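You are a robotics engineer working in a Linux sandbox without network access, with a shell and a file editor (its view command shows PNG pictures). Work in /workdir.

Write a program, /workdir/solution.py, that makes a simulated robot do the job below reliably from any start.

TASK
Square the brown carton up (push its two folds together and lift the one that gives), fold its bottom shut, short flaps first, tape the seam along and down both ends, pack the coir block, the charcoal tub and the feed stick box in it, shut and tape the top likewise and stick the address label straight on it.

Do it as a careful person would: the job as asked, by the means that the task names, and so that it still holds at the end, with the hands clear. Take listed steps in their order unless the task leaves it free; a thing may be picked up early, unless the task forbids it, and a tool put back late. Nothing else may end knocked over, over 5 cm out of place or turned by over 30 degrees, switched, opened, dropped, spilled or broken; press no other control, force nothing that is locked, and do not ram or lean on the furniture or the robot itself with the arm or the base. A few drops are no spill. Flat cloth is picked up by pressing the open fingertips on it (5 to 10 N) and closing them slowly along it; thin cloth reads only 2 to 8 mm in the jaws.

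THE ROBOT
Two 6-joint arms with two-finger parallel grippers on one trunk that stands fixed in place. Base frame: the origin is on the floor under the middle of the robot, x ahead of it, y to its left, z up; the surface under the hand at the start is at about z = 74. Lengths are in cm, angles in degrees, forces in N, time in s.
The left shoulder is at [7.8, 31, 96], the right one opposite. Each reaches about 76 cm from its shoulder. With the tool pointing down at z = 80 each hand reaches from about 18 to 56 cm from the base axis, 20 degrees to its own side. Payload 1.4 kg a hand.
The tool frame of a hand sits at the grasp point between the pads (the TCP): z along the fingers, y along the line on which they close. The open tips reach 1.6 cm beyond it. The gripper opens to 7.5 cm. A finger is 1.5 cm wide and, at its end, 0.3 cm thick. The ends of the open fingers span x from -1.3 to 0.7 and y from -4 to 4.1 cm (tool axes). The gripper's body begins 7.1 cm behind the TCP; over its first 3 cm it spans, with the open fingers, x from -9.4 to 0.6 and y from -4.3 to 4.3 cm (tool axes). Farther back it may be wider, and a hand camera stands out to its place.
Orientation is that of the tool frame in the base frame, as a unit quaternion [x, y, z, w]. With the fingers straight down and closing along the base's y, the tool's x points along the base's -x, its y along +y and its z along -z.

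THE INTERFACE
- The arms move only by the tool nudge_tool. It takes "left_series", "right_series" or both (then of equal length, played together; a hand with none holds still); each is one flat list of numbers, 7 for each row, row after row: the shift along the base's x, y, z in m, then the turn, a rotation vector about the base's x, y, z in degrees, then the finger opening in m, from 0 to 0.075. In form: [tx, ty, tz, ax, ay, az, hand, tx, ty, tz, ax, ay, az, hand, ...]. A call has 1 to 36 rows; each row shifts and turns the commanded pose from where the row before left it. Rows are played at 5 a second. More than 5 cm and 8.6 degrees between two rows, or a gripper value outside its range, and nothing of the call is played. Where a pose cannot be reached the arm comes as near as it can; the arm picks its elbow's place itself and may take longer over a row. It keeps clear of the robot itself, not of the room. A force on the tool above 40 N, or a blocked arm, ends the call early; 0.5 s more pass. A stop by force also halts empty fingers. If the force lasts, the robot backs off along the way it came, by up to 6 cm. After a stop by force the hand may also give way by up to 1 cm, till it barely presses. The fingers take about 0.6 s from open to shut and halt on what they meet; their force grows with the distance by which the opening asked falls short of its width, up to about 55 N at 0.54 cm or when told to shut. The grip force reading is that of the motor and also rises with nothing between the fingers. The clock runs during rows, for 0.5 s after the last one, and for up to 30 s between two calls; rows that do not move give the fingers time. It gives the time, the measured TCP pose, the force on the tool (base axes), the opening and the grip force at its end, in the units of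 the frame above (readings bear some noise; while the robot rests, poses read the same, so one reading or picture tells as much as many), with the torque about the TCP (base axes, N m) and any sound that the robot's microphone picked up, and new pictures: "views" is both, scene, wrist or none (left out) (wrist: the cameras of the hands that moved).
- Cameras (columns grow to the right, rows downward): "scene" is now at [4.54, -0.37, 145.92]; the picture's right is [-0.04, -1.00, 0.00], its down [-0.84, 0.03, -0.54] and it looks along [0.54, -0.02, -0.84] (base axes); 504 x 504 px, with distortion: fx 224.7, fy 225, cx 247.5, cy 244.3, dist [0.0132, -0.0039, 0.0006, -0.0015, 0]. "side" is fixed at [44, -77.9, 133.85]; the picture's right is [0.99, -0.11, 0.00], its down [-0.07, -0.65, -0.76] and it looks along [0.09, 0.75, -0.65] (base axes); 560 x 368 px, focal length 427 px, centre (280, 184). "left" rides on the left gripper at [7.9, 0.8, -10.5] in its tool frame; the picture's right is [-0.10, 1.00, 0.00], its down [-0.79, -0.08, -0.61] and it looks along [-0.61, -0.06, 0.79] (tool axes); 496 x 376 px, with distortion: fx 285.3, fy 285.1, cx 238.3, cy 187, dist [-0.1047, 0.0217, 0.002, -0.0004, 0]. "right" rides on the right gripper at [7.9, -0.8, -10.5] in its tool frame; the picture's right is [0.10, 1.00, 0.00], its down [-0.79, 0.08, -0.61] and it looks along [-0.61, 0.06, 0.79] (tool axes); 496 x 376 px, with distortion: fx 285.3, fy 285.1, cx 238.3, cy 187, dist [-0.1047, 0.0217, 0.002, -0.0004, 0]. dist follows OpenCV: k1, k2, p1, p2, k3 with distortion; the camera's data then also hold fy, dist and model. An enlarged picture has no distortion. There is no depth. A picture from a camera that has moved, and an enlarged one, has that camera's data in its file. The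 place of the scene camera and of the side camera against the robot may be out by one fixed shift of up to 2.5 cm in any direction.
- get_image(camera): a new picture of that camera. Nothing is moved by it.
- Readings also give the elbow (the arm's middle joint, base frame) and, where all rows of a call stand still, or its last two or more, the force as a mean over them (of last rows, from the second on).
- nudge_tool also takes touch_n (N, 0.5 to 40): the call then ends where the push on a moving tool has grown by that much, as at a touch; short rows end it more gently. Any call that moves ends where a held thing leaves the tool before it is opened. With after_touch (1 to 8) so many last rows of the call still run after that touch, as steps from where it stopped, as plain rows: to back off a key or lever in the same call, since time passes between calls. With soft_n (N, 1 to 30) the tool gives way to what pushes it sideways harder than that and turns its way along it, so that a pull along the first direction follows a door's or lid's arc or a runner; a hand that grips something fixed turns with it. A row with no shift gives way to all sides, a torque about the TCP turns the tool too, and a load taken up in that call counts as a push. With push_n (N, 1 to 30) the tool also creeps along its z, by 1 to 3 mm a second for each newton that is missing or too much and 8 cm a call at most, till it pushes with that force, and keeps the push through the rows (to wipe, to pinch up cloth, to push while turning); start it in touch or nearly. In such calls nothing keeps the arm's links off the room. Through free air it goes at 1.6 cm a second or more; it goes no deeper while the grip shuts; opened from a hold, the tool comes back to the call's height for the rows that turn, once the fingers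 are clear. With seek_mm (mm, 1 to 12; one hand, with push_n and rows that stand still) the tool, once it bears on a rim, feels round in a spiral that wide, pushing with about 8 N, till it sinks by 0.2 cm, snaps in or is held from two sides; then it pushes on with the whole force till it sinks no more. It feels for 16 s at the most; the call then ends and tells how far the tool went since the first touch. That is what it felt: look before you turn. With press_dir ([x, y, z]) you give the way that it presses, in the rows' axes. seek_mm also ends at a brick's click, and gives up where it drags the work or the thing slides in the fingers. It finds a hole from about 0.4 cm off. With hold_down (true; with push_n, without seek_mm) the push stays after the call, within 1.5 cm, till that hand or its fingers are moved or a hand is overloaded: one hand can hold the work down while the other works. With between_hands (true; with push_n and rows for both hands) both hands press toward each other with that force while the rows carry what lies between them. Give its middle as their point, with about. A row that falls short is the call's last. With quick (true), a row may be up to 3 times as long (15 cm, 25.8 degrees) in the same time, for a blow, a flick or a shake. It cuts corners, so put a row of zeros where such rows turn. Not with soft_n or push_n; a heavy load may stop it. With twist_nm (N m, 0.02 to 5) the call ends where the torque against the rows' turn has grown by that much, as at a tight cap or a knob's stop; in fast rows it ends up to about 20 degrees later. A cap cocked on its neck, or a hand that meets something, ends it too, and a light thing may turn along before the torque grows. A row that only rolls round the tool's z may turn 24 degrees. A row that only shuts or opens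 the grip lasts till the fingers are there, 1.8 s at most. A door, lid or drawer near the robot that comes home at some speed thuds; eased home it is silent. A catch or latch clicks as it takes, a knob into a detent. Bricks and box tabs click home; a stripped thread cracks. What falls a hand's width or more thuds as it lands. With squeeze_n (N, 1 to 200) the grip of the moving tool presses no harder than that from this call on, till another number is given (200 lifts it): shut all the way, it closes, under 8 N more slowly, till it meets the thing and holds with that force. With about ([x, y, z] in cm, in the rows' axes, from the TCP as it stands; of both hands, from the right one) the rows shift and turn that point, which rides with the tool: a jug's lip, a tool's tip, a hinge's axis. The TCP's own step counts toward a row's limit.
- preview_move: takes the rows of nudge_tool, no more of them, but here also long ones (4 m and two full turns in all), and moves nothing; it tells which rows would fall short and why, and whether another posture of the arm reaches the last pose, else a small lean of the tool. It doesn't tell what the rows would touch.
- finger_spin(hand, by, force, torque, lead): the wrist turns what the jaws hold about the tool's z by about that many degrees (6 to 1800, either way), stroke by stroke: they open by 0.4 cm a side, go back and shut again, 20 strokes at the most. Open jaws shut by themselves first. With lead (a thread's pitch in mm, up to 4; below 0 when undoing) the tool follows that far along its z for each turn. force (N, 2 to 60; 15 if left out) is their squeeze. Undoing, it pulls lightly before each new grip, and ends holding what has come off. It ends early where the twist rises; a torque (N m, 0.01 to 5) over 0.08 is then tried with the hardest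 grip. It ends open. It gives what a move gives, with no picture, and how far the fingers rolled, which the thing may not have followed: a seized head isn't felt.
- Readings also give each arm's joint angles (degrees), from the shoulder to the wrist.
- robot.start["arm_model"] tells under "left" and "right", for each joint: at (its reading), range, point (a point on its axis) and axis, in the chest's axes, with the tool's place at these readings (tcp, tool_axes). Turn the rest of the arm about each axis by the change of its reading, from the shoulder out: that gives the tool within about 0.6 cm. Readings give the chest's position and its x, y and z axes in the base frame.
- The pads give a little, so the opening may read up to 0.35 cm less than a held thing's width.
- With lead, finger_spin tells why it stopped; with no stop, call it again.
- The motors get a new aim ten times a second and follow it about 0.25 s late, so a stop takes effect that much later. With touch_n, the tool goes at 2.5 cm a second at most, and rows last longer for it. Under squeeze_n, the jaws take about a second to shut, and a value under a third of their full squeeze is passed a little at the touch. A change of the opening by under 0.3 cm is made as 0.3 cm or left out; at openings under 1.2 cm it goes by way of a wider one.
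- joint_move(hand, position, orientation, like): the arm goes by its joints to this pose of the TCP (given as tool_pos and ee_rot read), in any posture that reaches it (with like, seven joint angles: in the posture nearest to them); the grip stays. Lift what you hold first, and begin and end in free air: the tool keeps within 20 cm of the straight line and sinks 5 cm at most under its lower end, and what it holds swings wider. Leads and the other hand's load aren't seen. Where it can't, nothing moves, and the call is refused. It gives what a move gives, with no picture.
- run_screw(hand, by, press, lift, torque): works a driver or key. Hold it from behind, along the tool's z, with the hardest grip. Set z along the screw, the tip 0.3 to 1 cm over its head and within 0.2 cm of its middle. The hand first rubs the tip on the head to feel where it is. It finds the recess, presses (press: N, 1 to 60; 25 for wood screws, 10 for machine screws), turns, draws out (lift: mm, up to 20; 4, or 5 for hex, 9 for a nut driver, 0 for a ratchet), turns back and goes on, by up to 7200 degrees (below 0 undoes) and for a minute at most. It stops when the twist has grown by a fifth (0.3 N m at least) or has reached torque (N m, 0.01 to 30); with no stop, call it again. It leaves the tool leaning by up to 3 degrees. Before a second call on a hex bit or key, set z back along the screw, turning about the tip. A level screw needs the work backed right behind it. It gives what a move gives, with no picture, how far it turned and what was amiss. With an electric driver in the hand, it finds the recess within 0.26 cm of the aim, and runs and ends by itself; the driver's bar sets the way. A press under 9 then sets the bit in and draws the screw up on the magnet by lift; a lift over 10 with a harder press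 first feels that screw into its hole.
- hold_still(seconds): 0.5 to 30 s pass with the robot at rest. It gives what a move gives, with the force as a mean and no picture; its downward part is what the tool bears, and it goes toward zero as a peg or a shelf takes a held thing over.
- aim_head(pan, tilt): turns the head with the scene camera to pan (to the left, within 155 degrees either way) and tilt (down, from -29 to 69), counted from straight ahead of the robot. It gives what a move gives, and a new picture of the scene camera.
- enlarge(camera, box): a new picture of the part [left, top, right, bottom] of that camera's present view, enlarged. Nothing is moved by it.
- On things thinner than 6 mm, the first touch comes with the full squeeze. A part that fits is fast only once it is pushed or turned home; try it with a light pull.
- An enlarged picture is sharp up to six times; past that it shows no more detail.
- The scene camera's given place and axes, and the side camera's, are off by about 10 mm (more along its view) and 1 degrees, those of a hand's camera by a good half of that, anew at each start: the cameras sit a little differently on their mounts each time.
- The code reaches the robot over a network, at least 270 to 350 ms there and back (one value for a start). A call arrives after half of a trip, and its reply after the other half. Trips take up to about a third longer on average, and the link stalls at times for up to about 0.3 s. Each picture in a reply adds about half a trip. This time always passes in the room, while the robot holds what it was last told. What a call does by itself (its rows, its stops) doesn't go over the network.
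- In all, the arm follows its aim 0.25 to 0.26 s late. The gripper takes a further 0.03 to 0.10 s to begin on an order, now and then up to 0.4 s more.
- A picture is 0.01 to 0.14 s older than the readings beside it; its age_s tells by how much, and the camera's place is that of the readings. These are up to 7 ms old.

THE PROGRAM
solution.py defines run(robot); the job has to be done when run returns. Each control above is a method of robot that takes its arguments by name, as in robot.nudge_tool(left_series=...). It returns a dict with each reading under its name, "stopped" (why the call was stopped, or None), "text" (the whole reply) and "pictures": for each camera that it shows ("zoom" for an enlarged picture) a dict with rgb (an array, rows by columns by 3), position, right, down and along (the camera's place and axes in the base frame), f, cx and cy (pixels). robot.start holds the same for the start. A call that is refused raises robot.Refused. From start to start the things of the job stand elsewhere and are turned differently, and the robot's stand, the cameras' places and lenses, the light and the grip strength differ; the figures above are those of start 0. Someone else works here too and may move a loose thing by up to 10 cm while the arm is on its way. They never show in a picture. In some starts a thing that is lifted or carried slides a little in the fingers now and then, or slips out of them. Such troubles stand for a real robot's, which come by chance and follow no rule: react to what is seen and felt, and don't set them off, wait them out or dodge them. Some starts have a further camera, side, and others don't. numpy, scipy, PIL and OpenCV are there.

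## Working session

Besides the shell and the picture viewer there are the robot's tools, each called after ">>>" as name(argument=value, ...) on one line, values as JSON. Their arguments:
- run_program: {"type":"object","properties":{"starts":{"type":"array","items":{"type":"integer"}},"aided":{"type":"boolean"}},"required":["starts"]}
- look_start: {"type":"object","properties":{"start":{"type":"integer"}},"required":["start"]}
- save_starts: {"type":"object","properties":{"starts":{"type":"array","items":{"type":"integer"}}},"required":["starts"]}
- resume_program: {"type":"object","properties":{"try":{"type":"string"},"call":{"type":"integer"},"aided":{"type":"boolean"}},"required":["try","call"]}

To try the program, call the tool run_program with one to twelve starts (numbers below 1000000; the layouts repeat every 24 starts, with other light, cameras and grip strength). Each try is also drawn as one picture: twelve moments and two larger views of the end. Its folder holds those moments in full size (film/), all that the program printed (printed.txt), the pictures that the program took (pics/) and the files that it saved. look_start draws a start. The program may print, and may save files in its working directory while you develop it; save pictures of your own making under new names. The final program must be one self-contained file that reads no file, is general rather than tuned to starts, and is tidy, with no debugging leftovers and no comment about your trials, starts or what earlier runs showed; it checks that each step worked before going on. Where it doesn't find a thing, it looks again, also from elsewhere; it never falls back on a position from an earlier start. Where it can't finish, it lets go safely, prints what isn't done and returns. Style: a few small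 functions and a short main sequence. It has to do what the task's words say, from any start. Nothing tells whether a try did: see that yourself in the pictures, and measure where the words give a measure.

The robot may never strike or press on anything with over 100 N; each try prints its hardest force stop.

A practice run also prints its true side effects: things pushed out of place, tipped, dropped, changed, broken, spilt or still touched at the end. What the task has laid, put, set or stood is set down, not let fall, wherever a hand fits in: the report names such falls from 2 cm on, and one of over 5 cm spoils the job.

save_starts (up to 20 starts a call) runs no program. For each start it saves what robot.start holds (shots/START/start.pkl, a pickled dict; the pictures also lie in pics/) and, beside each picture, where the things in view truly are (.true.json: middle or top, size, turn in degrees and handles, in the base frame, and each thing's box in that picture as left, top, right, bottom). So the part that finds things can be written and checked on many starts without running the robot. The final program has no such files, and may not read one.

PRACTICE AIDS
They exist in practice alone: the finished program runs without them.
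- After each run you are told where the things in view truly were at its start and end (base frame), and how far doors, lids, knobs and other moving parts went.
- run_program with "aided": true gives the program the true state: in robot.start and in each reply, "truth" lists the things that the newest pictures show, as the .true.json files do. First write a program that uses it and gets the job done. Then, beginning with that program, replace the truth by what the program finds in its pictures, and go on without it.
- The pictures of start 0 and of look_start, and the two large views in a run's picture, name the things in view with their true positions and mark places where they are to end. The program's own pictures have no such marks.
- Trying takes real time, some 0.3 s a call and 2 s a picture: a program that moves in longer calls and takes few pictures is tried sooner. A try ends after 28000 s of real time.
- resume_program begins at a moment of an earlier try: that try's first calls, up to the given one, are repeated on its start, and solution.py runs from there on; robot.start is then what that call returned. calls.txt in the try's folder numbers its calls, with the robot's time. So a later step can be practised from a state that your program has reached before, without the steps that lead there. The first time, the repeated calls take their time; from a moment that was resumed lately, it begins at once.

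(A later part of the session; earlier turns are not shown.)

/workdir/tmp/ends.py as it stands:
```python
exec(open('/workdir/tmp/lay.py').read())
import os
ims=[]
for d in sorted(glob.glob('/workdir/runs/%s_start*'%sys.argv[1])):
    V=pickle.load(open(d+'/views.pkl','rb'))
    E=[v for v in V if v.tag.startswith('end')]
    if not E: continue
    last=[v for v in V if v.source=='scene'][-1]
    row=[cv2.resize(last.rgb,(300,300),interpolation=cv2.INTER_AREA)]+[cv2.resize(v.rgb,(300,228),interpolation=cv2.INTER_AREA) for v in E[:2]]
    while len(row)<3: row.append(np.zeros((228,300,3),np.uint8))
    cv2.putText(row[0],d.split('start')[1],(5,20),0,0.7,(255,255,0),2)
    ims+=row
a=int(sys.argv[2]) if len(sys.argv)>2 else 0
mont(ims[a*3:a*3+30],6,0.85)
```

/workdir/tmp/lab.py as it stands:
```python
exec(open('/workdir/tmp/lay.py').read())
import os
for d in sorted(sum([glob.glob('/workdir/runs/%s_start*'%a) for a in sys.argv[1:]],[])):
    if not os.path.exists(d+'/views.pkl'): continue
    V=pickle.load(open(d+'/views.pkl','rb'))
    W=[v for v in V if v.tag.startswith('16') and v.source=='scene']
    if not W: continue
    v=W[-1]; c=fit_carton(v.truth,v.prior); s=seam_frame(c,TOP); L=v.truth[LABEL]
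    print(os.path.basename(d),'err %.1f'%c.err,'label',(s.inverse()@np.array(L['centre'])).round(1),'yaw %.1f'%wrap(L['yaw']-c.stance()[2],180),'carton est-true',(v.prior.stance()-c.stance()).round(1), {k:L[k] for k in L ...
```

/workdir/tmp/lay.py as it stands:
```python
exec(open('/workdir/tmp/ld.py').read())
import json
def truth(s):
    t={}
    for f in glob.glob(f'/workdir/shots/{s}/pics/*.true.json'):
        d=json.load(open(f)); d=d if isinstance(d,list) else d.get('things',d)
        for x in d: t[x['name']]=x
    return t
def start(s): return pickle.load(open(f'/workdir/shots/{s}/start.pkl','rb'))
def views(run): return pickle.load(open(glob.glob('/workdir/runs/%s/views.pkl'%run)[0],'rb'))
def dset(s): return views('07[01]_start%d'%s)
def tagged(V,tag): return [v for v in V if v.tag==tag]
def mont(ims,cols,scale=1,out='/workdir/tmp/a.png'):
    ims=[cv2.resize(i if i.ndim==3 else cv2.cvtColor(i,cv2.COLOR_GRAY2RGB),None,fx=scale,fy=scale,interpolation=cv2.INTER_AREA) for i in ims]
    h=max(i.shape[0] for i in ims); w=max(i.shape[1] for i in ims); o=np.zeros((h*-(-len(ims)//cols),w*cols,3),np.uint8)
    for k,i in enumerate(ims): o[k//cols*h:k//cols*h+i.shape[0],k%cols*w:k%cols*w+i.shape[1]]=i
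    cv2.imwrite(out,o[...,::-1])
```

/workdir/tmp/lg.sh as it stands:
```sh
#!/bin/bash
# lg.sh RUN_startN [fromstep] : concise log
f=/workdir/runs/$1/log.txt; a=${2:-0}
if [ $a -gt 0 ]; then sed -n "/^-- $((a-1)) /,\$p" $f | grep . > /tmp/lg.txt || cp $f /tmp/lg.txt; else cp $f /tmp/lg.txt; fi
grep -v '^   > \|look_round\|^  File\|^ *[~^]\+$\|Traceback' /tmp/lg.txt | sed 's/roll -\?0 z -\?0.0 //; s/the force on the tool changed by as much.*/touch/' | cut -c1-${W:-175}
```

```bash
cd /workdir && ls && cat tmp/e.py && wc -l src/*.py && cat tmp/mk.sh
```

```text
b.py
m
old
pics
runs
shots
solution.py
src
start0
tmp
TOPPLE_ON=1

def dry_hooks(g):
    st={'n':0}
    def seen(job): st['n']+=1; return st['n']>1
    g.update(tape_shows=lambda *a:(True,True),label_is_seen=seen,bear_down=lambda job,pose,a,f:job.rig.move({'left':job.press('left',pose,-Z*25)}),extra=lambda job:0)
_tis=tape_shows
def tape_shows(job,seam):
    r=_tis(job,seam); log('    tape seen',r); return r
_bd=bear_down
def bear_down(job,pose,asked,force):
    n=job.rig.robot.n; _bd(job,pose,asked,force); log('    bear',job.rig.robot.n-n,'calls',job.rig.force('left').round(0))
def extra(job):
    if _LAST<16: return
    seam=seam_frame(job.carton,TOP); S=job.space
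    for h,s in SIDE.items():
        tgt=seam@vec(0,11.3*s,-5); B=S.boxes(); O=S.other(h)
        opts=[(seam@vec(a,(11.3+d)*s,z),k) for a in(-8,0,8) for d in(14,20,25) for z in(8,14,20) for k in range(0,360,30)]
        P=lambda o: looking_pose(h,o[0],tgt,heading(o[1]))
        try:
            o=_best(S,opts,lambda o:[S.room(h,P(o),B,OPEN,O)],'look',lambda o:2-2*abs(unit(o[0]-tgt)@seam.axes[:,1]),3,2)
            S.travel(h,P(o),width=OPEN,rest=1); TAG[0]='end'; job.rig.look(h); job.park(h)
        except Failed as e: log('no look',e)

_roll=Strip.roll; _centre=Strip.centre
def _roll2(s,*p,**k):
    t=_roll(s,*p,**k); h=''.join(l for l in t.splitlines() if 'heard' in l); h=h.replace('heard:','').replace('rip','r').replace('snap','S').replace(' ','').replace(',','') or '.'
    s.txt=getattr(s,'txt','')+' '+h
    TRACE.append('      roll %s -> %s F%s %s'%(np.array(p[-1]).round(1),(s.aim.inverse()@(s.rig.pose('right')@(TAPING_GRIP.inverse()@ROLLER))).round(1),(s.rig.force('right')@s.seam.axes).round(0),h)); return t
def _centre2(s):
    a,b=s.aim.pos,s.seam.pos; _centre(s); d=(a-s.aim.pos)@s.seam.axes[:,0]; e=(s.seam.pos-b)@s.seam.axes[:,0]; s.txt+=(' [%+.1f'%d if d else ' [?')+('s%+.1f]'%e if abs(e)>.25 else ']'); TRACE.append('      centre %.2f'%d)
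Strip.roll=_roll2; Strip.centre=_centre2
_cut=Strip.cut
def _cut2(s):
    s.txt+=' |'; _cut(s); log('    strip',s.txt)
Strip.cut=_cut2
_mv=Rig.move
def _mv2(s,ways,*a,**k):
    jam=_sys._getframe(1).f_code.co_name=='push_flaps' and k.get('rest')==4 and _sys._getframe(1).f_locals['force']==0
    try: return _mv(s,ways,*a,**k)
    finally:
        if jam and not globals().get('DRY') and (s.state['stopped'] or max(norm(s.force(h)) for h in SIDE)>14):
            log('    JAM',[s.force(h).round(0) for h in SIDE]); t=TAG[0]; TAG[0]='jam'; s.zoom(around_point(JOB[0].carton.middle()+Z*5,14)); s.look('left'); s.look('right'); TAG[0]=t
Rig.move=_mv2

TOPPLE=set(GOODS) if 'TOPPLE_ON' in globals() else set()
def topple(job,name):
    """practice set-up only: lays one of the goods on its side with the hand"""
    rig=job.rig; locate(job,name); _,w,h=job.size(name); G=[g for g in free_grasps(job,name)]
    ang=68 if name!=TUB else 62
    leaning=lambda place,side,a: place@placed(Y*side*w/2,rot(X,-side*a),Y*side*w/2)
    if name!=TUB:
        ang=75
    def rooms(o):
        (hand,pose,grip,_),shift,side=o
        yield min(table_room(job,name,pose@Pose(Y*side*a)+shift) for a in(0,h+1))
        yield from grasp_rooms(job,hand,name,pose@grip+shift)
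        for back in(0,6):
            p=drawn_back(leaning(pose+shift,side,ang)@grip,back)
            yield job.space.room(hand,p,job.space.boxes([name,'table']),w+2)
            yield job.space.room(hand,p,job.space.boxes([name]),w+0.5)+0.3
    shifts=[vec(x,y,0) for x,y in product(range(-12,13,3),repeat=2)]
    (hand,pose,grip,_),shift,side=job.space.best(product(G,shifts,(1,-1)),rooms,'topple',lambda o:o[0][3]+norm(o[1])/30,1.0)
    take_good(job,hand,name,pose,grip)
    job.space.travel(hand,pose@grip+shift+Z*5,speed=3)
    way=[leaning(pose+shift,side,a)@grip+Z*0.2 for a in np.linspace(0,ang,8)]
    rig.move({hand:way},speed=1,rest=1); let_go(job,hand,w+1)
    job.put(name,pose@Pose(Y*side*(w+h)/2)+shift)
    rig.move({hand:drawn_back(way[-1],6)},speed=1); job.park(hand)
    log('  toppled',name,tdict(rig.state).get(name,{}).get('tilt'))
_pack=pack
def pack(job,name,side):
    if name in TOPPLE:
        open_for_packing(job)
        try: topple(job,name)
        except NoWay: log('  not toppled',name)
        else:
            if DRY: job.fallen.add(name); job.put(name,job.places[name]@level(0,0,90*(name==TUB),0))
        TOPPLE.discard(name)
    _pack(job,name,side)
_lg=locate_good
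def locate_good(job,name):
    if DRY: return
    _lg(job,name); t=VIEWS[-1].truth.get(name,{}); log('    good',name[:4],'fallen' if name in job.fallen else 'flat','truth tilt',t.get('tilt'),t.get('centre'),job.places[name])
   210 src/a_geo.py
   110 src/b_view.py
   123 src/b_wshape.py
   139 src/c_rig.py
   121 src/d_cal.py
   118 src/dev1.py
   177 src/e_plan.py
    67 src/f_carton.py
    56 src/g_a_things.py
    83 src/g_job.py
   180 src/g_look.py
   138 src/g_see.py
   191 src/h_square.py
    37 src/harness.py
   158 src/i_turn.py
   133 src/j_flaps.py
   285 src/k_tape.py
   245 src/l_pack.py
    97 src/m_label.py
    84 src/y_main.py
  2752 total
#!/bin/bash
# builds the mock's own copy, then the wanted build
cd /workdir; ./m 0-16; cp solution.py /tmp/dry/solution.py; ./m "${@:-0-16}"
```

```bash
cd /workdir && cat src/l_pack.py
```

```text
# ---------------------------------------------------------------- packing

# The hand only just fits into the carton, and the short flaps need room to be overbent.
# Per thing: the grasp's offset and tilt; where along the carton it goes in and ends; its place across.
PACKING = {COIR: (2.5, 15, 0, 0, 0.6), FEED: (-2.8, 20, 5.5, 6.6, -1.7), TUB: (0, 11, 2.6, 0.9, -1.6)}
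FLOOR, RIM = 0.75, 17.8


def is_rolling(job, name):
    """A tub that has fallen on its side is taken lower down, and packed as it lies."""
    return name == TUB and name in job.fallen


def good_grip(job, name, along, tilt, lean=0):
    """The tool pose on one of the goods, its camera towards the thing's x and raised by the tilt."""
    height = 3.1 if is_rolling(job, name) else job.size(name)[2] - 0.3
    return Pose((along, 0, height), rot(X, lean) @ tool_axes(vec(sin(tilt), 0, -cos(tilt)), X))


def good_balls(job, name):
    half = job.size(name) / 2
    return np.array([(*(half - half.min()) * (x, y, z) + Z * half[2], half.min() + 0.3)
                     for x in (-1, 0, 1) for y in (-1, 1) for z in (-1, 1)])


def like_poses(job, name, pose):
    step = 90 if is_rolling(job, name) else 15 if name == TUB else 180
    return [pose @ Pose(axes=rot(Z, yaw)) for yaw in range(0, 360, step)]


def opening(job, name):
    return job.size(name)[1] + 2


def grasp_rooms(job, hand, name, pose):
    boxes = job.space.boxes([name])
    yield job.space.room(hand, pose, boxes, opening(job, name), touch=(pose.pos - Z * 2, 3.2))
    yield job.space.room(hand, pose + Z * 6, boxes, opening(job, name))


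def take_good(job, hand, name, pose, grip):
    job.park(other_hand(hand))
    pick_up(job, hand, name, pose, grip, good_balls(job, name), job.size(name)[1], opening(job, name), 16)


def let_go(job, hand, width):
    job.rig.set_grip(hand, width, squeeze_n=200)
    job.release(hand)


def set_down(job, hand, place):
    name, grip = job.held[hand]
    job.space.travel(hand, place @ grip + Z * 6, speed=3)
    job.rig.move({hand: place @ grip + Z * (0.1 + 2 * abs(grip.axes[2, 1]))}, speed=0.8, rest=1)
    let_go(job, hand, opening(job, name))
    job.put(name, place)
    job.rig.move({hand: place @ grip + Z * 6}, speed=1.5)
    job.park(hand)
    locate(job, name)


def table_room(job, name, place, lift=0):
    """The room round one of the goods at a place, up to the other things and to where the table is known to be."""
    leftmost = max((home @ box @ (CUBE * half))[:, 1].max() for thing, home in job.homes.items()
                   for box, half in KINDS[thing].boxes)
    balls = carried(place + Z * lift, good_balls(job, name))
    return min(job.space.boxes([name, "table"]).gaps(balls).min() - 0.5,
               (balls[:, 0] - balls[:, 3]).min() - job.edge, leftmost - balls[:, 1].max())


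def put_aside(job, hand):
    """Sets the thing in this hand down where it was taken, or as near to there as there is room."""
    name, grip = job.held[hand]
    places = [job.places[name] @ level(0, 0, yaw, 0) + vec(x, y, 0)
              for x, y, yaw in product(range(-8, 9, 2), range(-4, 13, 2), (0, -20, 20))]
    rooms = lambda place: chain([table_room(job, name, place) + 1], grasp_rooms(job, hand, name, place @ grip))
    set_down(job, hand, job.space.best(places, rooms, "set the %s down" % name,
                                       lambda place: place.gap(job.places[name]) @ vec(0.1, 0.01), 0.8, -0.3))


def near_places(job, name):
    """Free places on the table where the right hand could take one of the goods as packing needs."""
    grip, rated = good_grip(job, name, *PACKING[name][:2]), []
    for x, y, yaw in product(np.arange(job.edge + 4, 54, 2), range(12, -16, -2), range(0, 360, 20)):
        place = level(x, y, yaw)
        if job.rig.arms["right"].joints(place @ grip)[1] > 3 and table_room(job, name, place) > 0.6:
            rated.append((min(2.2, table_room(job, name, place), *grasp_rooms(job, "right", name, place @ grip)), place))
    best = max([1.0] + [room for room, _ in rated])
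    return [place for room, place in rated if room > best - 0.4]


def drag_clear(job, name):
    """A fingertip presses on one of the goods and draws it out of a place where the fingers can't get round it."""
    rig, space, start = job.rig, job.space, job.places[name]
    room = lambda shift, lift: table_room(job, name, start + shift, lift)
    shifts = [heading(angle) * length for angle, length in product(range(0, 360, 15), (3, 5, 7))]
    rooms = lambda shift: (room(shift, 0) + 2, room(shift, 4), 9 * (room(shift / 2, 0) - min(1, room(0, 0))) + 6)
    shift = space.best(shifts, rooms, "draw the %s clear" % name, lambda shift: norm(shift) / 10, 6)
    way = lambda axes: [touching(start @ (Z * job.size(name)[2]) + shift * part, axes, Z) for part in (0, 0.5, 1)]
    boxes = space.boxes([name])
    hand, axes = space.best(product(SIDE, tips_first(tool_turns(48, 12))),
                            lambda o: (space.room(o[0], pose, boxes, SHUT) for pose in way(o[1])),
                            "draw the %s clear" % name, lambda o: 3 + 3 * o[1][2, 2])
    job.park(other_hand(hand))
    space.travel(hand, drawn_back(way(axes)[0], 2), width=SHUT)
    lower = rig.touch(hand, axes[:, 2], 3.5).pos - way(axes)[0].pos
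    rig.move({hand: [job.press(hand, pose + Z * lower[2], unit(shift) * pull - Z * 6)
                     for pose, pull in zip(way(axes), (0, 3, 3))]}, speed=0.6, rest=1)
    rig.move({hand: [rig.pose(hand), rig.pose(hand) + Z * 3]}, speed=1)
    job.put(name, start + shift)
    job.park(hand)
    locate(job, name)


def free_grasps(job, name):
    """The best ways of taking one of the goods from where it lies: hand, the thing's pose, grip and cost."""
    ways = product(SIDE, like_poses(job, name, job.places[name]), range(-55, 11, 8), range(-16, 17, 8))
    grasps = [(hand, pose, good_grip(job, name, 0, tilt, lean), abs(tilt + 10) / 60 + abs(lean) / 25)
              for hand, pose, tilt, lean in ways]
    grasps = [(*o[:3], o[3] - min(1.5, *grasp_rooms(job, o[0], name, o[1] @ o[2]))) for o in grasps
              if all(room > 0.5 for room in grasp_rooms(job, o[0], name, o[1] @ o[2]))]
    return sorted(grasps, key=lambda o: o[3])[:40]


def bring_near(job, name):
    """Sets one of the goods down where the right hand can take it as packing needs."""
    grasps = free_grasps(job, name)
    if not grasps:
        return drag_clear(job, name)
    free, step = near_places(job, name), 2 if name == TUB and name not in job.fallen else 1
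    places = [end for place in free[::1 + len(free) // 30] for end in like_poses(job, name, place)[::step]]
    (hand, pose, grip, _), place = job.space.best(
        product(grasps, places), lambda o: grasp_rooms(job, o[0][0], name, o[1] @ o[0][2]),
        "bring the %s near" % name, lambda o: o[0][3] + norm(o[1].pos - o[0][1].pos) / 60, 1.5)
    take_good(job, hand, name, pose, grip)
    set_down(job, hand, place)


def lay_flat(job, name):
    """Takes a box that has fallen on its narrow side and leans it past its balance, down on to its broad one."""
    rig, (_, width, height), grasps = job.rig, job.size(name), free_grasps(job, name)
    if not grasps:
        return drag_clear(job, name)
    leaning = lambda place, side, angle: place @ placed(Y * side * width / 2, rot(X, -side * angle), Y * side * width / 2)

    def rooms(o):
        (hand, pose, grip, _), shift, side = o
        yield min(table_room(job, name, pose @ Pose(Y * side * across) + shift) for across in (0, height)) + 0.5
        yield from grasp_rooms(job, hand, name, pose @ grip + shift)
        for back in (0, 6):
            yield next(grasp_rooms(job, hand, name, drawn_back(leaning(pose + shift, side, 50) @ grip, back)))
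    shifts = [vec(x, y, 0) for x, y in product(range(-12, 13, 3), repeat=2)]
    (hand, pose, grip, _), shift, side = job.space.best(product(grasps, shifts, (1, -1)), rooms, "lay the %s flat" % name,
                                                        lambda o: o[0][3] + norm(o[1]) / 30, 1.5)
    take_good(job, hand, name, pose, grip)
    job.space.travel(hand, pose @ grip + shift + Z * 5, speed=3)
    way = [leaning(pose + shift, side, angle) @ grip + Z * 0.2 for angle in range(0, 51, 10)]
    rig.move({hand: way}, speed=1, rest=1)
    let_go(job, hand, width + 2)
    job.fallen.remove(name)
    job.put(name, pose @ Pose(Y * side * (width + height) / 2) + shift)
    rig.move({hand: drawn_back(way[-1], 6)}, speed=1)
    job.park(hand)
    locate_good(job, name)


def make_ready(job, name):
    """Gives the pose in which the right hand is to take one of the goods, which may first have to be moved for it."""
    locate_good(job, name)
    for attempt in range(3):
        if name in job.fallen and name != TUB:
            lay_flat(job, name)
    if name in job.fallen and name != TUB:
        raise Failed("the %s does not lie flat" % name)
    rooms = lambda pose: grasp_rooms(job, "right", name, pose @ good_grip(job, name, *PACKING[name][:2]))
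    for enough in (1, 0.6, 0.3):
        if max(min(rooms(pose)) for pose in like_poses(job, name, job.places[name])) < enough:
            bring_near(job, name)
    return job.space.best(like_poses(job, name, job.places[name]), rooms, "take the " + name)


def lean_inside(across, more=0):
    """Leans the hand so that its wrist motor keeps clear of the far flap."""
    return rot(Y, -3.5 * (across + 2.7) - more)


def way_in(job, name, side, slant):
    """The thing's poses from above the flaps down to its place; side is the end that the hand's camera faces."""
    _, _, entry, end, across = PACKING[name]
    across -= 0.4 * is_rolling(job, name)
    floor, (_, width, height) = level(*job.carton.stance()[:3]), job.size(name)
    stops = [(entry, 0, RIM + 2, slant), (entry, 0, RIM - height, slant / 2), (entry, 0, RIM - height - 5, 0),
             (entry, across, FLOOR + 4.5, 0), (entry, across, FLOOR + 0.9, 0), (end, across, FLOOR + 0.6, 0),
             (end, across, FLOOR, 0)]
    return [floor @ placed(vec(a, s * side, z + height + abs(lean_inside(a, more)[0, 2]) * width / 2),
                           lean_inside(a, more) @ rot(Z, 90 * side), Z * height) for s, a, z, more in stops]


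def push_aside(job, side):
    """The shut fingers, still inside the carton, push the coir block against the far wall."""
    floor = level(*job.carton.stance()[:3])
    axes = rot(Z, 90 * side) @ good_grip(job, COIR, 0, 7).axes
    at = lambda across, height: floor @ Pose((across, 1.2 * side, FLOOR + height), lean_inside(across) @ axes)
    job.rig.move({"right": at(0, 6.5)}, speed=1.5)
    job.rig.set_grip("right", SHUT)
    job.rig.feel("right", [at(-3.6, 6.5), at(-3.6, 3), at(1.8, 3)], 1, 15)
    job.rig.move({"right": [job.rig.pose("right").towards(at(-3.6, 3), 0.25) + Z / 2, at(0, 6.5)]}, speed=1)


def open_for_packing(job):
    """Sees to it that the carton stands upright in its place, with no flap leaning over its mouth."""
    turn_to(job, 270)
    with suppress(NoWay):
        shift_to(job, job.bay, 4, 7)
    for flap in product(LONG + SHORT, [TOP]):
        if job.carton.flaps[flap] > 10:
            with suppress(NoWay):
                crease(job, flap, [-job.carton.flaps[flap]])


def pack(job, name, side):
    rig, space = job.rig, job.space
    open_for_packing(job)
    pose = make_ready(job, name)
    grip = good_grip(job, name, *PACKING[name][:2])
    take_good(job, "right", name, pose, grip)
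    width, boxes = job.size(name)[1] + 0.9, space.boxes()
    slant = space.best(range(0, 41, 6), lambda slant: (space.room("right", pose @ grip, boxes, width)
                                                       for pose in way_in(job, name, side, slant)[:2]),
                       "pack the " + name, lambda slant: slant / 40, 1.2, -0.2)
    way = [pose @ grip for pose in way_in(job, name, side, slant)]
    space.travel("right", way[0], speed=3, rest=1)
    confirm_carton(job)
    if not rig.feel("right", way[1:], 1, 15) and rig.pose("right").pos[2] > way[-1].pos[2] + 1.5:
        raise Failed("the %s did not go down into the carton" % name)
    if abs(rig.width("right") - job.size(name)[1]) > 0.6:
        raise Failed("the %s slipped" % name)
    let_go(job, "right", width)
    rig.move({"right": way[-1] + Z * 2.5}, speed=1.5)
    if name == COIR:
        push_aside(job, side)
    rig.move({"right": way[2::-1]}, speed=1.5)
    see_carton(job)
```

```bash
cd /workdir && cat src/g_a_things.py src/g_job.py && cat src/y_main.py
```

```text
# ---------------------------------------------------------------- the other things

COIR, FEED, TUB, GUN, LABEL = "coir block", "feed stick box", "charcoal tub", "tape gun", "address label"
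GOODS = COIR, FEED, TUB
ROLL, ROLLER = vec(3.75, 0.95, 2.9), vec(14.2, -5.1, 3)
LABEL_HALF = vec(5.7, 3.8, 0)

# How a thing looks, how it may be turned, the height of its frame, the boxes that it takes up, and its upper edges.
Kind = namedtuple("Kind", "shape yaws z boxes rim")


def rim_of(*parts):
    """The edges round the upper faces of boxes and drums."""
    loops = [cv2.convexHull(np.float32(part[:, :2]))[:, 0] @ np.eye(2, 3) + Z * part[:, 2].max() for part in parts]
    return Edges([(a, b, cross(b - a, Z)) for loop in loops for a, b in zip(loop, np.roll(loop, -1, 0))])


def good_kind(size, shape, yaws=range(0, 180, 30)):
    return Kind(shape, yaws, TABLE, [(Pose(Z * size[2] / 2), vec(*size) / 2)],
                rim_of(np.vstack([points for points, _ in shape])))


def coir_kind(width, height):
    parts = (-5, -2.7, "rust"), (2.7, 5, "rust"), (-2.7, 2.7, "plain")
    return good_kind((10, width, height), [(box_points((low, -width / 2, 0), (high, width / 2, height)), colour)
                                           for low, high, colour in parts])


def feed_kind(width, height):
    return good_kind((8.5, width, height), [(box_points((-4.25, -width / 2, 0), (4.25, width / 2, height)), "yellow")])


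def lying_tub_kind():
    kind = good_kind((5.6, 5.2, 5.2), [(Pose(Z * 2.6, rot(Y, 90)) @ drum_points(0, 0, 2.6, -2.8, 2.8), "dark")])
    loop = np.array([(2.8 * end, 2.6 * end * cos(a), 2.6 + 2.6 * sin(a)) for end in (1, -1) for a in range(0, 181, 45)])
    return kind._replace(rim=Edges([(a, b, a + b - 5.2 * Z) for a, b in zip(loop, np.roll(loop, -1, 0))]))


GUN_SHAPE = [(drum_points(*ROLL[:2], 5.4, 0.4, 5.4), "rust"), (drum_points(*ROLL[:2], 3.8, 5.4, 5.6), "green"),
             (box_points((-15.3, -2.8, 1.4), (-2.2, -0.6, 4.6)), "green")]
KINDS = {
    COIR: coir_kind(5.2, 3.6),
    FEED: feed_kind(4.8, 3),
    TUB: good_kind((5.2, 5.2, 5.6), [(drum_points(0, 0, 2.6, 0, 5.6), "dark")], [0]),
    GUN: Kind(GUN_SHAPE, range(-30, 121, 30), TABLE,
              [(Pose(ROLL, rot(Z, angle)), vec(5, 2.1, 2.9)) for angle in (0, 45, 90, 135)]
              + [(Pose((-8.75, -1.7, 3)), vec(6.55, 1.1, 1.6)), (Pose((13.5, -4.3, 2.9)), vec(2, 2, 2.9))],
              rim_of(*(points for points, _ in GUN_SHAPE))),
    LABEL: Kind([(box_points((-3.3, -6, -7.5), (8.5, 6, 0)), "dark"), (box_points(-LABEL_HALF, LABEL_HALF), "plain")],
                range(-45, 46, 30), TABLE + 7.5,
                [(Pose((2.6, 0, -3.75)), vec(5.9, 6, 3.75)), (Pose((-4.5, 0, -0.15)), vec(1.2, 3.8, 0.25))],
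                rim_of(box_points(-LABEL_HALF, LABEL_HALF)))}
FALLEN = {COIR: coir_kind(3.6, 5.2), FEED: feed_kind(3, 4.8), TUB: lying_tub_kind()}
FLAT = Kind([(box_points((-12.7, -26, 0), (12.7, 11, 0.8)), "card")], range(-60, 61, 20), TABLE, [], FLAT_EDGES)


# ---------------------------------------------------------------- the job's state

PARK = {"left": Pose((24, 42, 99), DOWN), "right": Pose((20, -57, 100), rot(Z, -45) @ DOWN)}


def other_hand(hand):
    return "left" if hand == "right" else "right"


def touching(point, axes, normal, width=SHUT):
    """The pose with these axes whose fingertips just touch the plane through a point."""
    pose = placed(point, axes, TIP)
    balls = carried(pose, hand_balls(width)[:2 * len(FINGER)])
    return pose - normal * ((balls[:, :3] - point) @ normal - balls[:, 3]).min()


def tips_first(turns, normal=Z):
    """Those tool axes with which the fingertips touch a plane first, not the fingers' sloping backs."""
    return [axes for axes in turns if (touching(0 * Z, axes, normal) @ TIP) @ normal < 0.5]


def drawn_back(pose, distance):
    return pose @ Pose(-Z * distance)


class Job:
    """The robot and what it knows of the things."""

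    def __init__(self, robot):
        self.rig = Rig(robot)
        self.space = Space(self.rig)
        self.places, self.held, self.turned, self.fallen, self.edge = {}, {}, set(), set(), 19.0
        self.carton, self.seen, self.taped, self.strips_heard = None, None, set(), {BOTTOM: 0, TOP: 0}

    def expect(self, carton):
        self.carton = carton
        self.space.things["carton"] = carton.boxes()

    def kind(self, name):
        return (FALLEN if name in self.fallen else KINDS)[name]

    def size(self, name):
        """The length, width and height of one of the goods as it lies."""
        return 2 * self.kind(name).boxes[0][1]

    def put(self, name, pose):
        self.places[name] = pose
        self.space.things[name] = [(pose @ box, half) for box, half in self.kind(name).boxes]

    def hold(self, hand, name, grip, balls):
        """Notes that a hand has taken a thing; grip is the tool's pose in the thing's frame."""
        self.space.things.pop(name, None)
        self.held[hand] = name, grip
        self.space.loads[hand] = carried(grip.inverse(), balls)

    def release(self, hand):
        self.held.pop(hand, None)
        self.space.loads[hand] = np.zeros((0, 4))

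    def around(self, carton, without=(), more=()):
        """The obstacles, with the carton as given."""
        return self.space.boxes(["carton"], carton.boxes(without) + list(more))

    def park(self, *hands):
        for hand in hands or SIDE:
            if self.rig.read(hand).gap(PARK[hand])[0] > 4:
                self.space.travel(hand, self.rig.arms[hand].true(PARK[hand]), slack=0.7)

    def pinch(self, hand):
        if not 0.12 < self.rig.set_grip(hand, SHUT) < 0.6:
            raise Failed("the %s hand did not get hold of the flap" % hand)

    def press(self, hand, pose, force, at=TIP):
        return self.rig.arms[hand].pressing(pose, force, at)

    def hidden(self, view, point, carton=True):
        """Marks where the arms or the carton may stand between the camera and a point."""
        nearer = lambda at: norm(at - view.camera.pos) < norm(point - view.camera.pos) + 1
        balls = np.vstack([self.space.balls(hand, self.rig.pose(hand), load=False) for hand in SIDE])
        boxes = self.space.things.get("carton", []) if carton else []
        return covered(view, [ball for ball in balls if nearer(ball[:3])], [box for box in boxes if nearer(box[0].pos)])


# ---------------------------------------------------------------- the job

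def back_off(job):
    """After a step has failed: frees the hands, sets down what they hold and looks at the carton again."""
    rig = job.rig
    for hand in SIDE:
        name, grip = job.held.get(hand, (None, None))
        if name in KINDS and rig.set_grip(hand, SHUT, rest=3) < 1:
            lost = (rig.pose(hand) @ grip.inverse()).towards(job.places[name], 0.5)
            job.put(name, level(*lost.pos[:2], bearing(lost.axes[:, 0])))
            let_go(job, hand, 3)
        elif name is None and rig.width(hand) < 7:
            let_go(job, hand, min(OPEN, rig.width(hand) + 1.5))
        with suppress(Failed):  # a move stops where card comes out from between the fingers
            job.space.withdraw(hand)
        job.space.withdraw(hand)
    if any(name == GUN for name, _ in job.held.values()):
        leave_gun(job, job.places[GUN])
    job.park()
    if job.carton and job.seen.angle < 12 and job.carton.angle < 12:
        see_flat(job)
    elif job.carton:
        see_carton(job)
    for hand in [hand for hand, (name, _) in job.held.items() if name in GOODS]:
        put_aside(job, hand)


def attempt(job, step, *arguments):
    """Does a step; after a trouble it backs off and tries anew, in time in other ways. Tells whether it got done."""
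    for number in range(9):
        job.space.variety = 0.3 * max(0, number - 1)
        try:
            if number:
                back_off(job)
            step(job, *arguments)
            return True
        except (Failed, job.rig.robot.Refused, ValueError) as trouble:
            print("Trouble: %s." % trouble)
    return False


STEPS = [("find the things", get_to_know),
         ("lay the tape gun ready", lay_gun_ready),
         ("square the carton up", square_up),
         ("stand it bottom up", turn_to, 90),
         ("fold the bottom's short flaps", fold_short_flaps, BOTTOM),
         ("fold the bottom's long flaps", fold_long_flaps, BOTTOM),
         ("tape the bottom", tape_seam, BOTTOM),
         ("turn the carton upright", turn_to, 270),
         ("pack the coir block", pack, COIR, 1),
         ("pack the feed stick box", pack, FEED, -1),
         ("pack the charcoal tub", pack, TUB, 1),
         ("fold the top's short flaps", fold_short_flaps, TOP),
         ("fold the top's long flaps", fold_long_flaps, TOP),
         ("tape the top", tape_seam, TOP),
         ("put the tape gun back", put_gun_back),
         ("lay the label on", lay_label),
         ("press the label on", press_label)]


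def give_up(job):
    """Sets down whatever is still held, frees the hands and puts the gun back, as far as that can be done."""
    rig = job.rig
    with suppress(Failed, rig.robot.Refused):
        back_off(job)
    for hand in list(job.held):
        with suppress(Failed, rig.robot.Refused):
            rig.feel(hand, [rig.aim(hand) + Z * (TABLE + 2 - rig.aim(hand).pos[2])], 1, 12)
            let_go(job, hand, OPEN)
            job.space.withdraw(hand)
    if GUN in job.turned:
        attempt(job, put_gun_back)


def run(robot):
    job = Job(robot)
    for number, (_, step, *arguments) in enumerate(STEPS):
        if not attempt(job, step, *arguments):
            give_up(job)
            print("Not done: %s." % "; ".join(what for what, *_ in STEPS[number:]))
            return
    print("The parcel is packed, taped and labelled.")
```

```bash
cd /workdir && python tmp/ends.py 094; python tmp/lab.py 094
```

```text
094_start127 err 0.1 label [ 2.8 -0.1 -0.1] yaw 0.8 carton est-true [ 0.1 -0.   0.2 -0.1] {'tilt': 0, 'foot_top_z': [84.4, 84.5]}
094_start128 err 0.1 label [ 3.6  0.5 -0.1] yaw 0.0 carton est-true [ 0.  -0.4 -0.5 -0.1] {'tilt': 0, 'foot_top_z': [84.5, 84.5]}
094_start130 err 0.1 label [ 3.4 -0.1 -0.1] yaw 0.7 carton est-true [ 0.  -0.1  0.2 -0.1] {'tilt': 0, 'foot_top_z': [84.5, 84.5]}
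094_start132 err 0.0 label [ 2.8  0.1 -0.1] yaw 0.4 carton est-true [ 0.   0.1  0.6 -0.1] {'tilt': 0, 'foot_top_z': [84.4, 84.5]}
094_start133 err 0.0 label [ 2.9  0.4 -0.1] yaw 1.0 carton est-true [-0.2 -0.4 -1.  -0. ] {'tilt': 0, 'foot_top_z': [84.4, 84.5]}
094_start134 err 0.0 label [ 3.3  0.7 -0.1] yaw 1.6 carton est-true [ 0.  -0.  -0.4 -0. ] {'tilt': 0, 'foot_top_z': [84.4, 84.5]}
094_start136 err 9.0 label [ 1.4  0.3 -0.2] yaw 2.1 carton est-true [0. 0. 0. 0.] {'tilt': 0, 'foot_top_z': [84.4, 84.5]}
094_start138 err 0.0 label [ 3.2 -0.  -0.1] yaw 0.1 carton est-true [-0.   0.1  0.5 -0. ] {'tilt': 0, 'foot_top_z': [84.4, 84.5]}
094_start141 err 0.0 label [ 3.1  0.  -0.1] yaw 0.1 carton est-true [ 0.1 -0.5  0.2  0. ] {'tilt': 0, 'foot_top_z': [84.4, 84.5]}
094_start143 err 0.1 label [ 3.1 -0.4 -0.1] yaw 0.5 carton est-true [ 0.3 -0.3  0.4 -0.1] {'tilt': 0, 'foot_top_z': [84.4, 84.5]}
```

View /workdir/tmp/a.png

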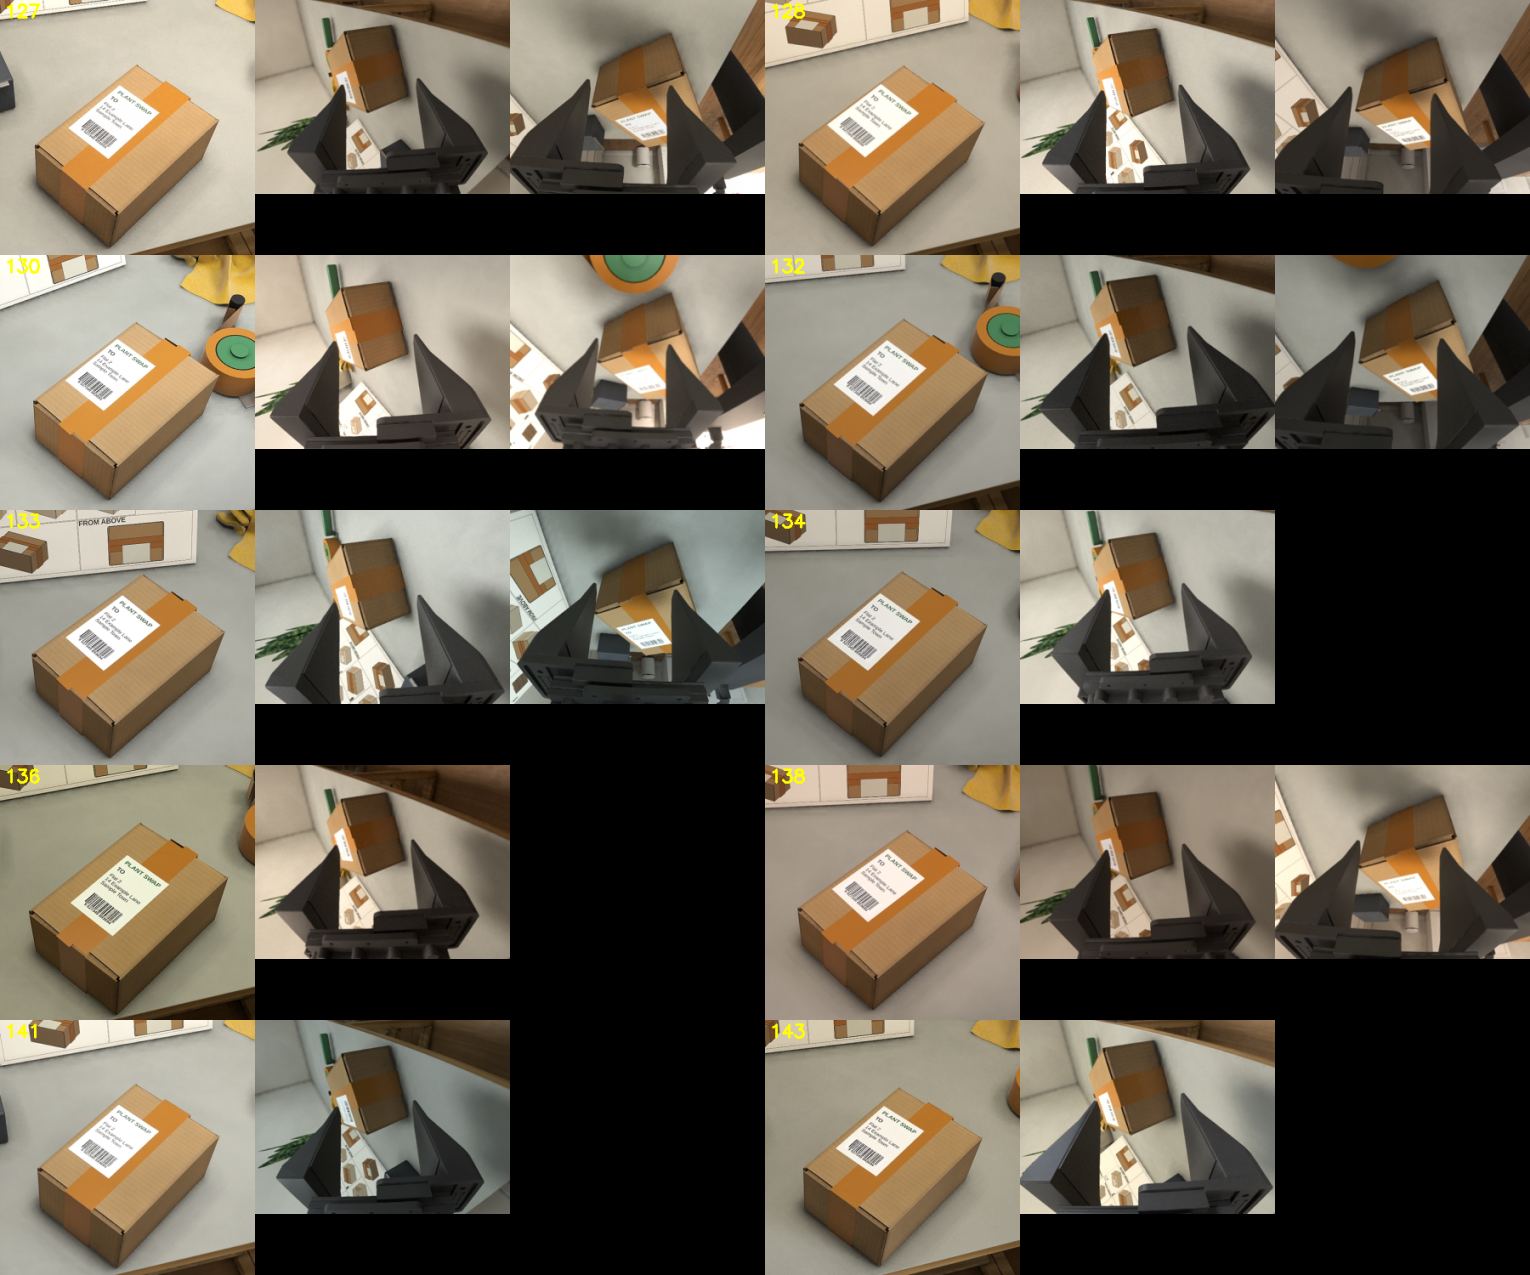

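```bash
cd /workdir && tmp/lg.sh 094_start136 14 | grep -v "held thing left" | head -60; cat src/m_label.py
```

```text
-- 13 tape the top done, call 761, t 2454, real 5161
    locate:1104  tape g P(37.6,-63.5,74.0;35) err [-1.4 -0.9] -1
    confirm:1147  tape g P(38.4,-63.5,74.0;36) err [-0.6 -0.9] -0
-- 14 put the tape gun back done, call 773, t 2490, real 5203
    locate:1104  addres P(67.3,6.4,81.5;-9) err [0.6 1. ] -2
    confirm:1147  addres P(67.0,6.6,81.5;-8) err [0.3 1.2] -1
    saw C[ 46.4 -18.4  30.9 270. ] ang 85 bb=90 fb=90 lb=90 rb=90 bt=90 ft=90 lt=90 rt=90 q0.75 SEARCHED no truth
-- 15 lay the label on done, call 799, t 2562, real 5369
-- 16 press the label on done, call 811, t 2639, real 5454
no look found no way to look


# ---------------------------------------------------------------- the address label
# The label's frame has x along it, away from the end that sticks out of the feeder.

PEELED = "peeled label"
DROOP = np.array([(4.5 * k - 3, y, -0.7 * k * k, 1) for k in (0, 1, 2) for y in (-3, 3)])


def label_grip(pitch, side, skew):
    """The tool pose that pinches the label's near end by its faces and bends it down without a twist."""
    return placed(X * (1.5 - LABEL_HALF[0]), rot(Y, pitch) @ rot(Z, skew) @ tool_axes(X, Y * side), Z * TIP[2])


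def label_place(job):
    """Where the poster shows the label: along the middle of one long flap."""
    return seam_frame(job.carton, TOP) @ level(2.8, -0.4, -90, 0)


def way_down(place, grip):
    """The hand's poses that let the label's drooping end down on the top first, then the rest."""
    return [place @ (grip + vec(ahead, 0, height))
            for ahead, height in ((1.5, 8), (1.5, 5.3), (0.7, 4), (0, 2.5), (-0.3, 0.9))]


def take_label(job):
    """The left hand draws the label off its feeder."""
    locate(job, LABEL)
    rig, space, boxes = job.rig, job.space, job.space.boxes()
    pose = lambda o: job.places[LABEL] @ label_grip(o[0], *o[2:])
    away = lambda o: pose(o) - job.places[LABEL].axes[:, 0] * 10 + Z * 6

    def rooms(o):
        yield space.room("left", pose(o), boxes, 3, touch=(pose(o) @ TIP, 5))
        yield min(space.room("left", at, boxes, 3) for at in (drawn_back(pose(o), 5.5), away(o)))
        for at in way_down(label_place(job), label_grip(*o[1:])):
            yield space.room("left", at, boxes, 1.2, touch=(at @ TIP, 5))
    choice = space.best(product(range(0, 46, 5), (20, 24, 28), (1, -1), range(-30, 31, 10)), rooms, "take the label",
                        lambda o: (abs(o[0] - 10) + o[1] - 20 + abs(o[3])) / 30, 1.5)
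    space.travel("left", drawn_back(pose(choice), 5.5), width=3, rest=2)
    confirm(job, rig.zoom(around_point(job.places[LABEL].pos, 12)), LABEL)
    rig.move({"left": [drawn_back(pose(choice), 4), pose(choice)]}, speed=1, rest=2)
    rig.set_grip("left", SHUT)
    rig.move({"left": away(choice)}, speed=0.6, rest=1)
    job.hold("left", PEELED, label_grip(*choice[1:]), DROOP)


def label_is_seen(job):
    place = label_place(job)
    view = job.rig.zoom(around_point(place.pos, 14))
    sight = Sight(view, job.hidden(view, place.pos, False))
    pixels = view.pixels(place @ [(x, y, 0) for x in np.arange(-4, 4.1, 0.5) for y in np.arange(-2.5, 2.6, 0.5)])
    return np.median(sample(np.maximum(sight.evidence["card"], sight.evidence["rust"]), pixels)) < 0


def fingertip_on_label(job, spots, other=None):
    """A function that gives the right hand's pose on a spot of the label, turned so that it has room on all of these."""
    space, boxes, place = job.space, job.space.boxes(), label_place(job)
    pose = lambda spot, axes: touching(place @ vec(*spot, 0), axes, Z)
    rooms = lambda axes: (space.room("right", pose(spot, axes), boxes, SHUT, other, (pose(spot, axes) @ TIP, 6))
                          for spot in spots)
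    axes = space.best(tool_turns(36, 12), rooms, "press the label on", lambda axes: 4 + 4 * axes[2, 2])
    space.travel("right", pose(spots[0], axes) + Z * 2, width=SHUT)
    lower = Z * (job.rig.touch("right", -Z, 3.5).pos - pose(spots[0], axes).pos)[2]
    return lambda spot, force, height=0: job.press("right", pose(spot, axes) + lower + Z * height, -Z * force)


def lay_label(job):
    """Lays the label on the top; the right fingertips hold it while the left ones slip out."""
    rig, place = job.rig, label_place(job)
    if "left" not in job.held and not label_is_seen(job):
        take_label(job)
    if "left" in job.held:
        way = way_down(place, job.held["left"][1])
        job.space.travel("left", way[0], speed=3, rest=2)
        confirm_carton(job)
        job.release("left")
        rig.move({"left": way[1:]}, speed=0.6, rest=1)
        fingertip = fingertip_on_label(job, [(2, 0)], job.space.other("right"))
        rig.move({"right": fingertip((2, 0), 9)}, speed=0.6, rest=1)
        rig.set_grip("left", 1.2)
        rig.move({"left": [way[-1] + place.axes @ vec(-5, 0, 2), way[-1] + place.axes @ vec(-9, 0, 4.5)]}, speed=0.6)
        rig.move({"right": fingertip((2, 0), 0, 3)}, speed=1)
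    see_carton(job)
    if not label_is_seen(job):
        raise Failed("the label is not on the carton")


def press_label(job):
    """Dabs the label down all over; wiping would drag the carton."""
    spots = list(product((0, -2.4, -4.8, 2.4, 4.8), (0, -2.9, 2.9)))
    fingertip = fingertip_on_label(job, spots)
    dabs = [fingertip(spot, *state) for spot in spots for state in ((0, 1.8), (9, 0), (9, 0), (0, 1.8))]
    job.rig.move({"right": [fingertip(spots[0], 0, 1.8)] + dabs + [dabs[-1] + Z * 2]}, speed=1.2)
    job.park()
    if not label_is_seen(job):
        raise Failed("the label is not on the carton")
```

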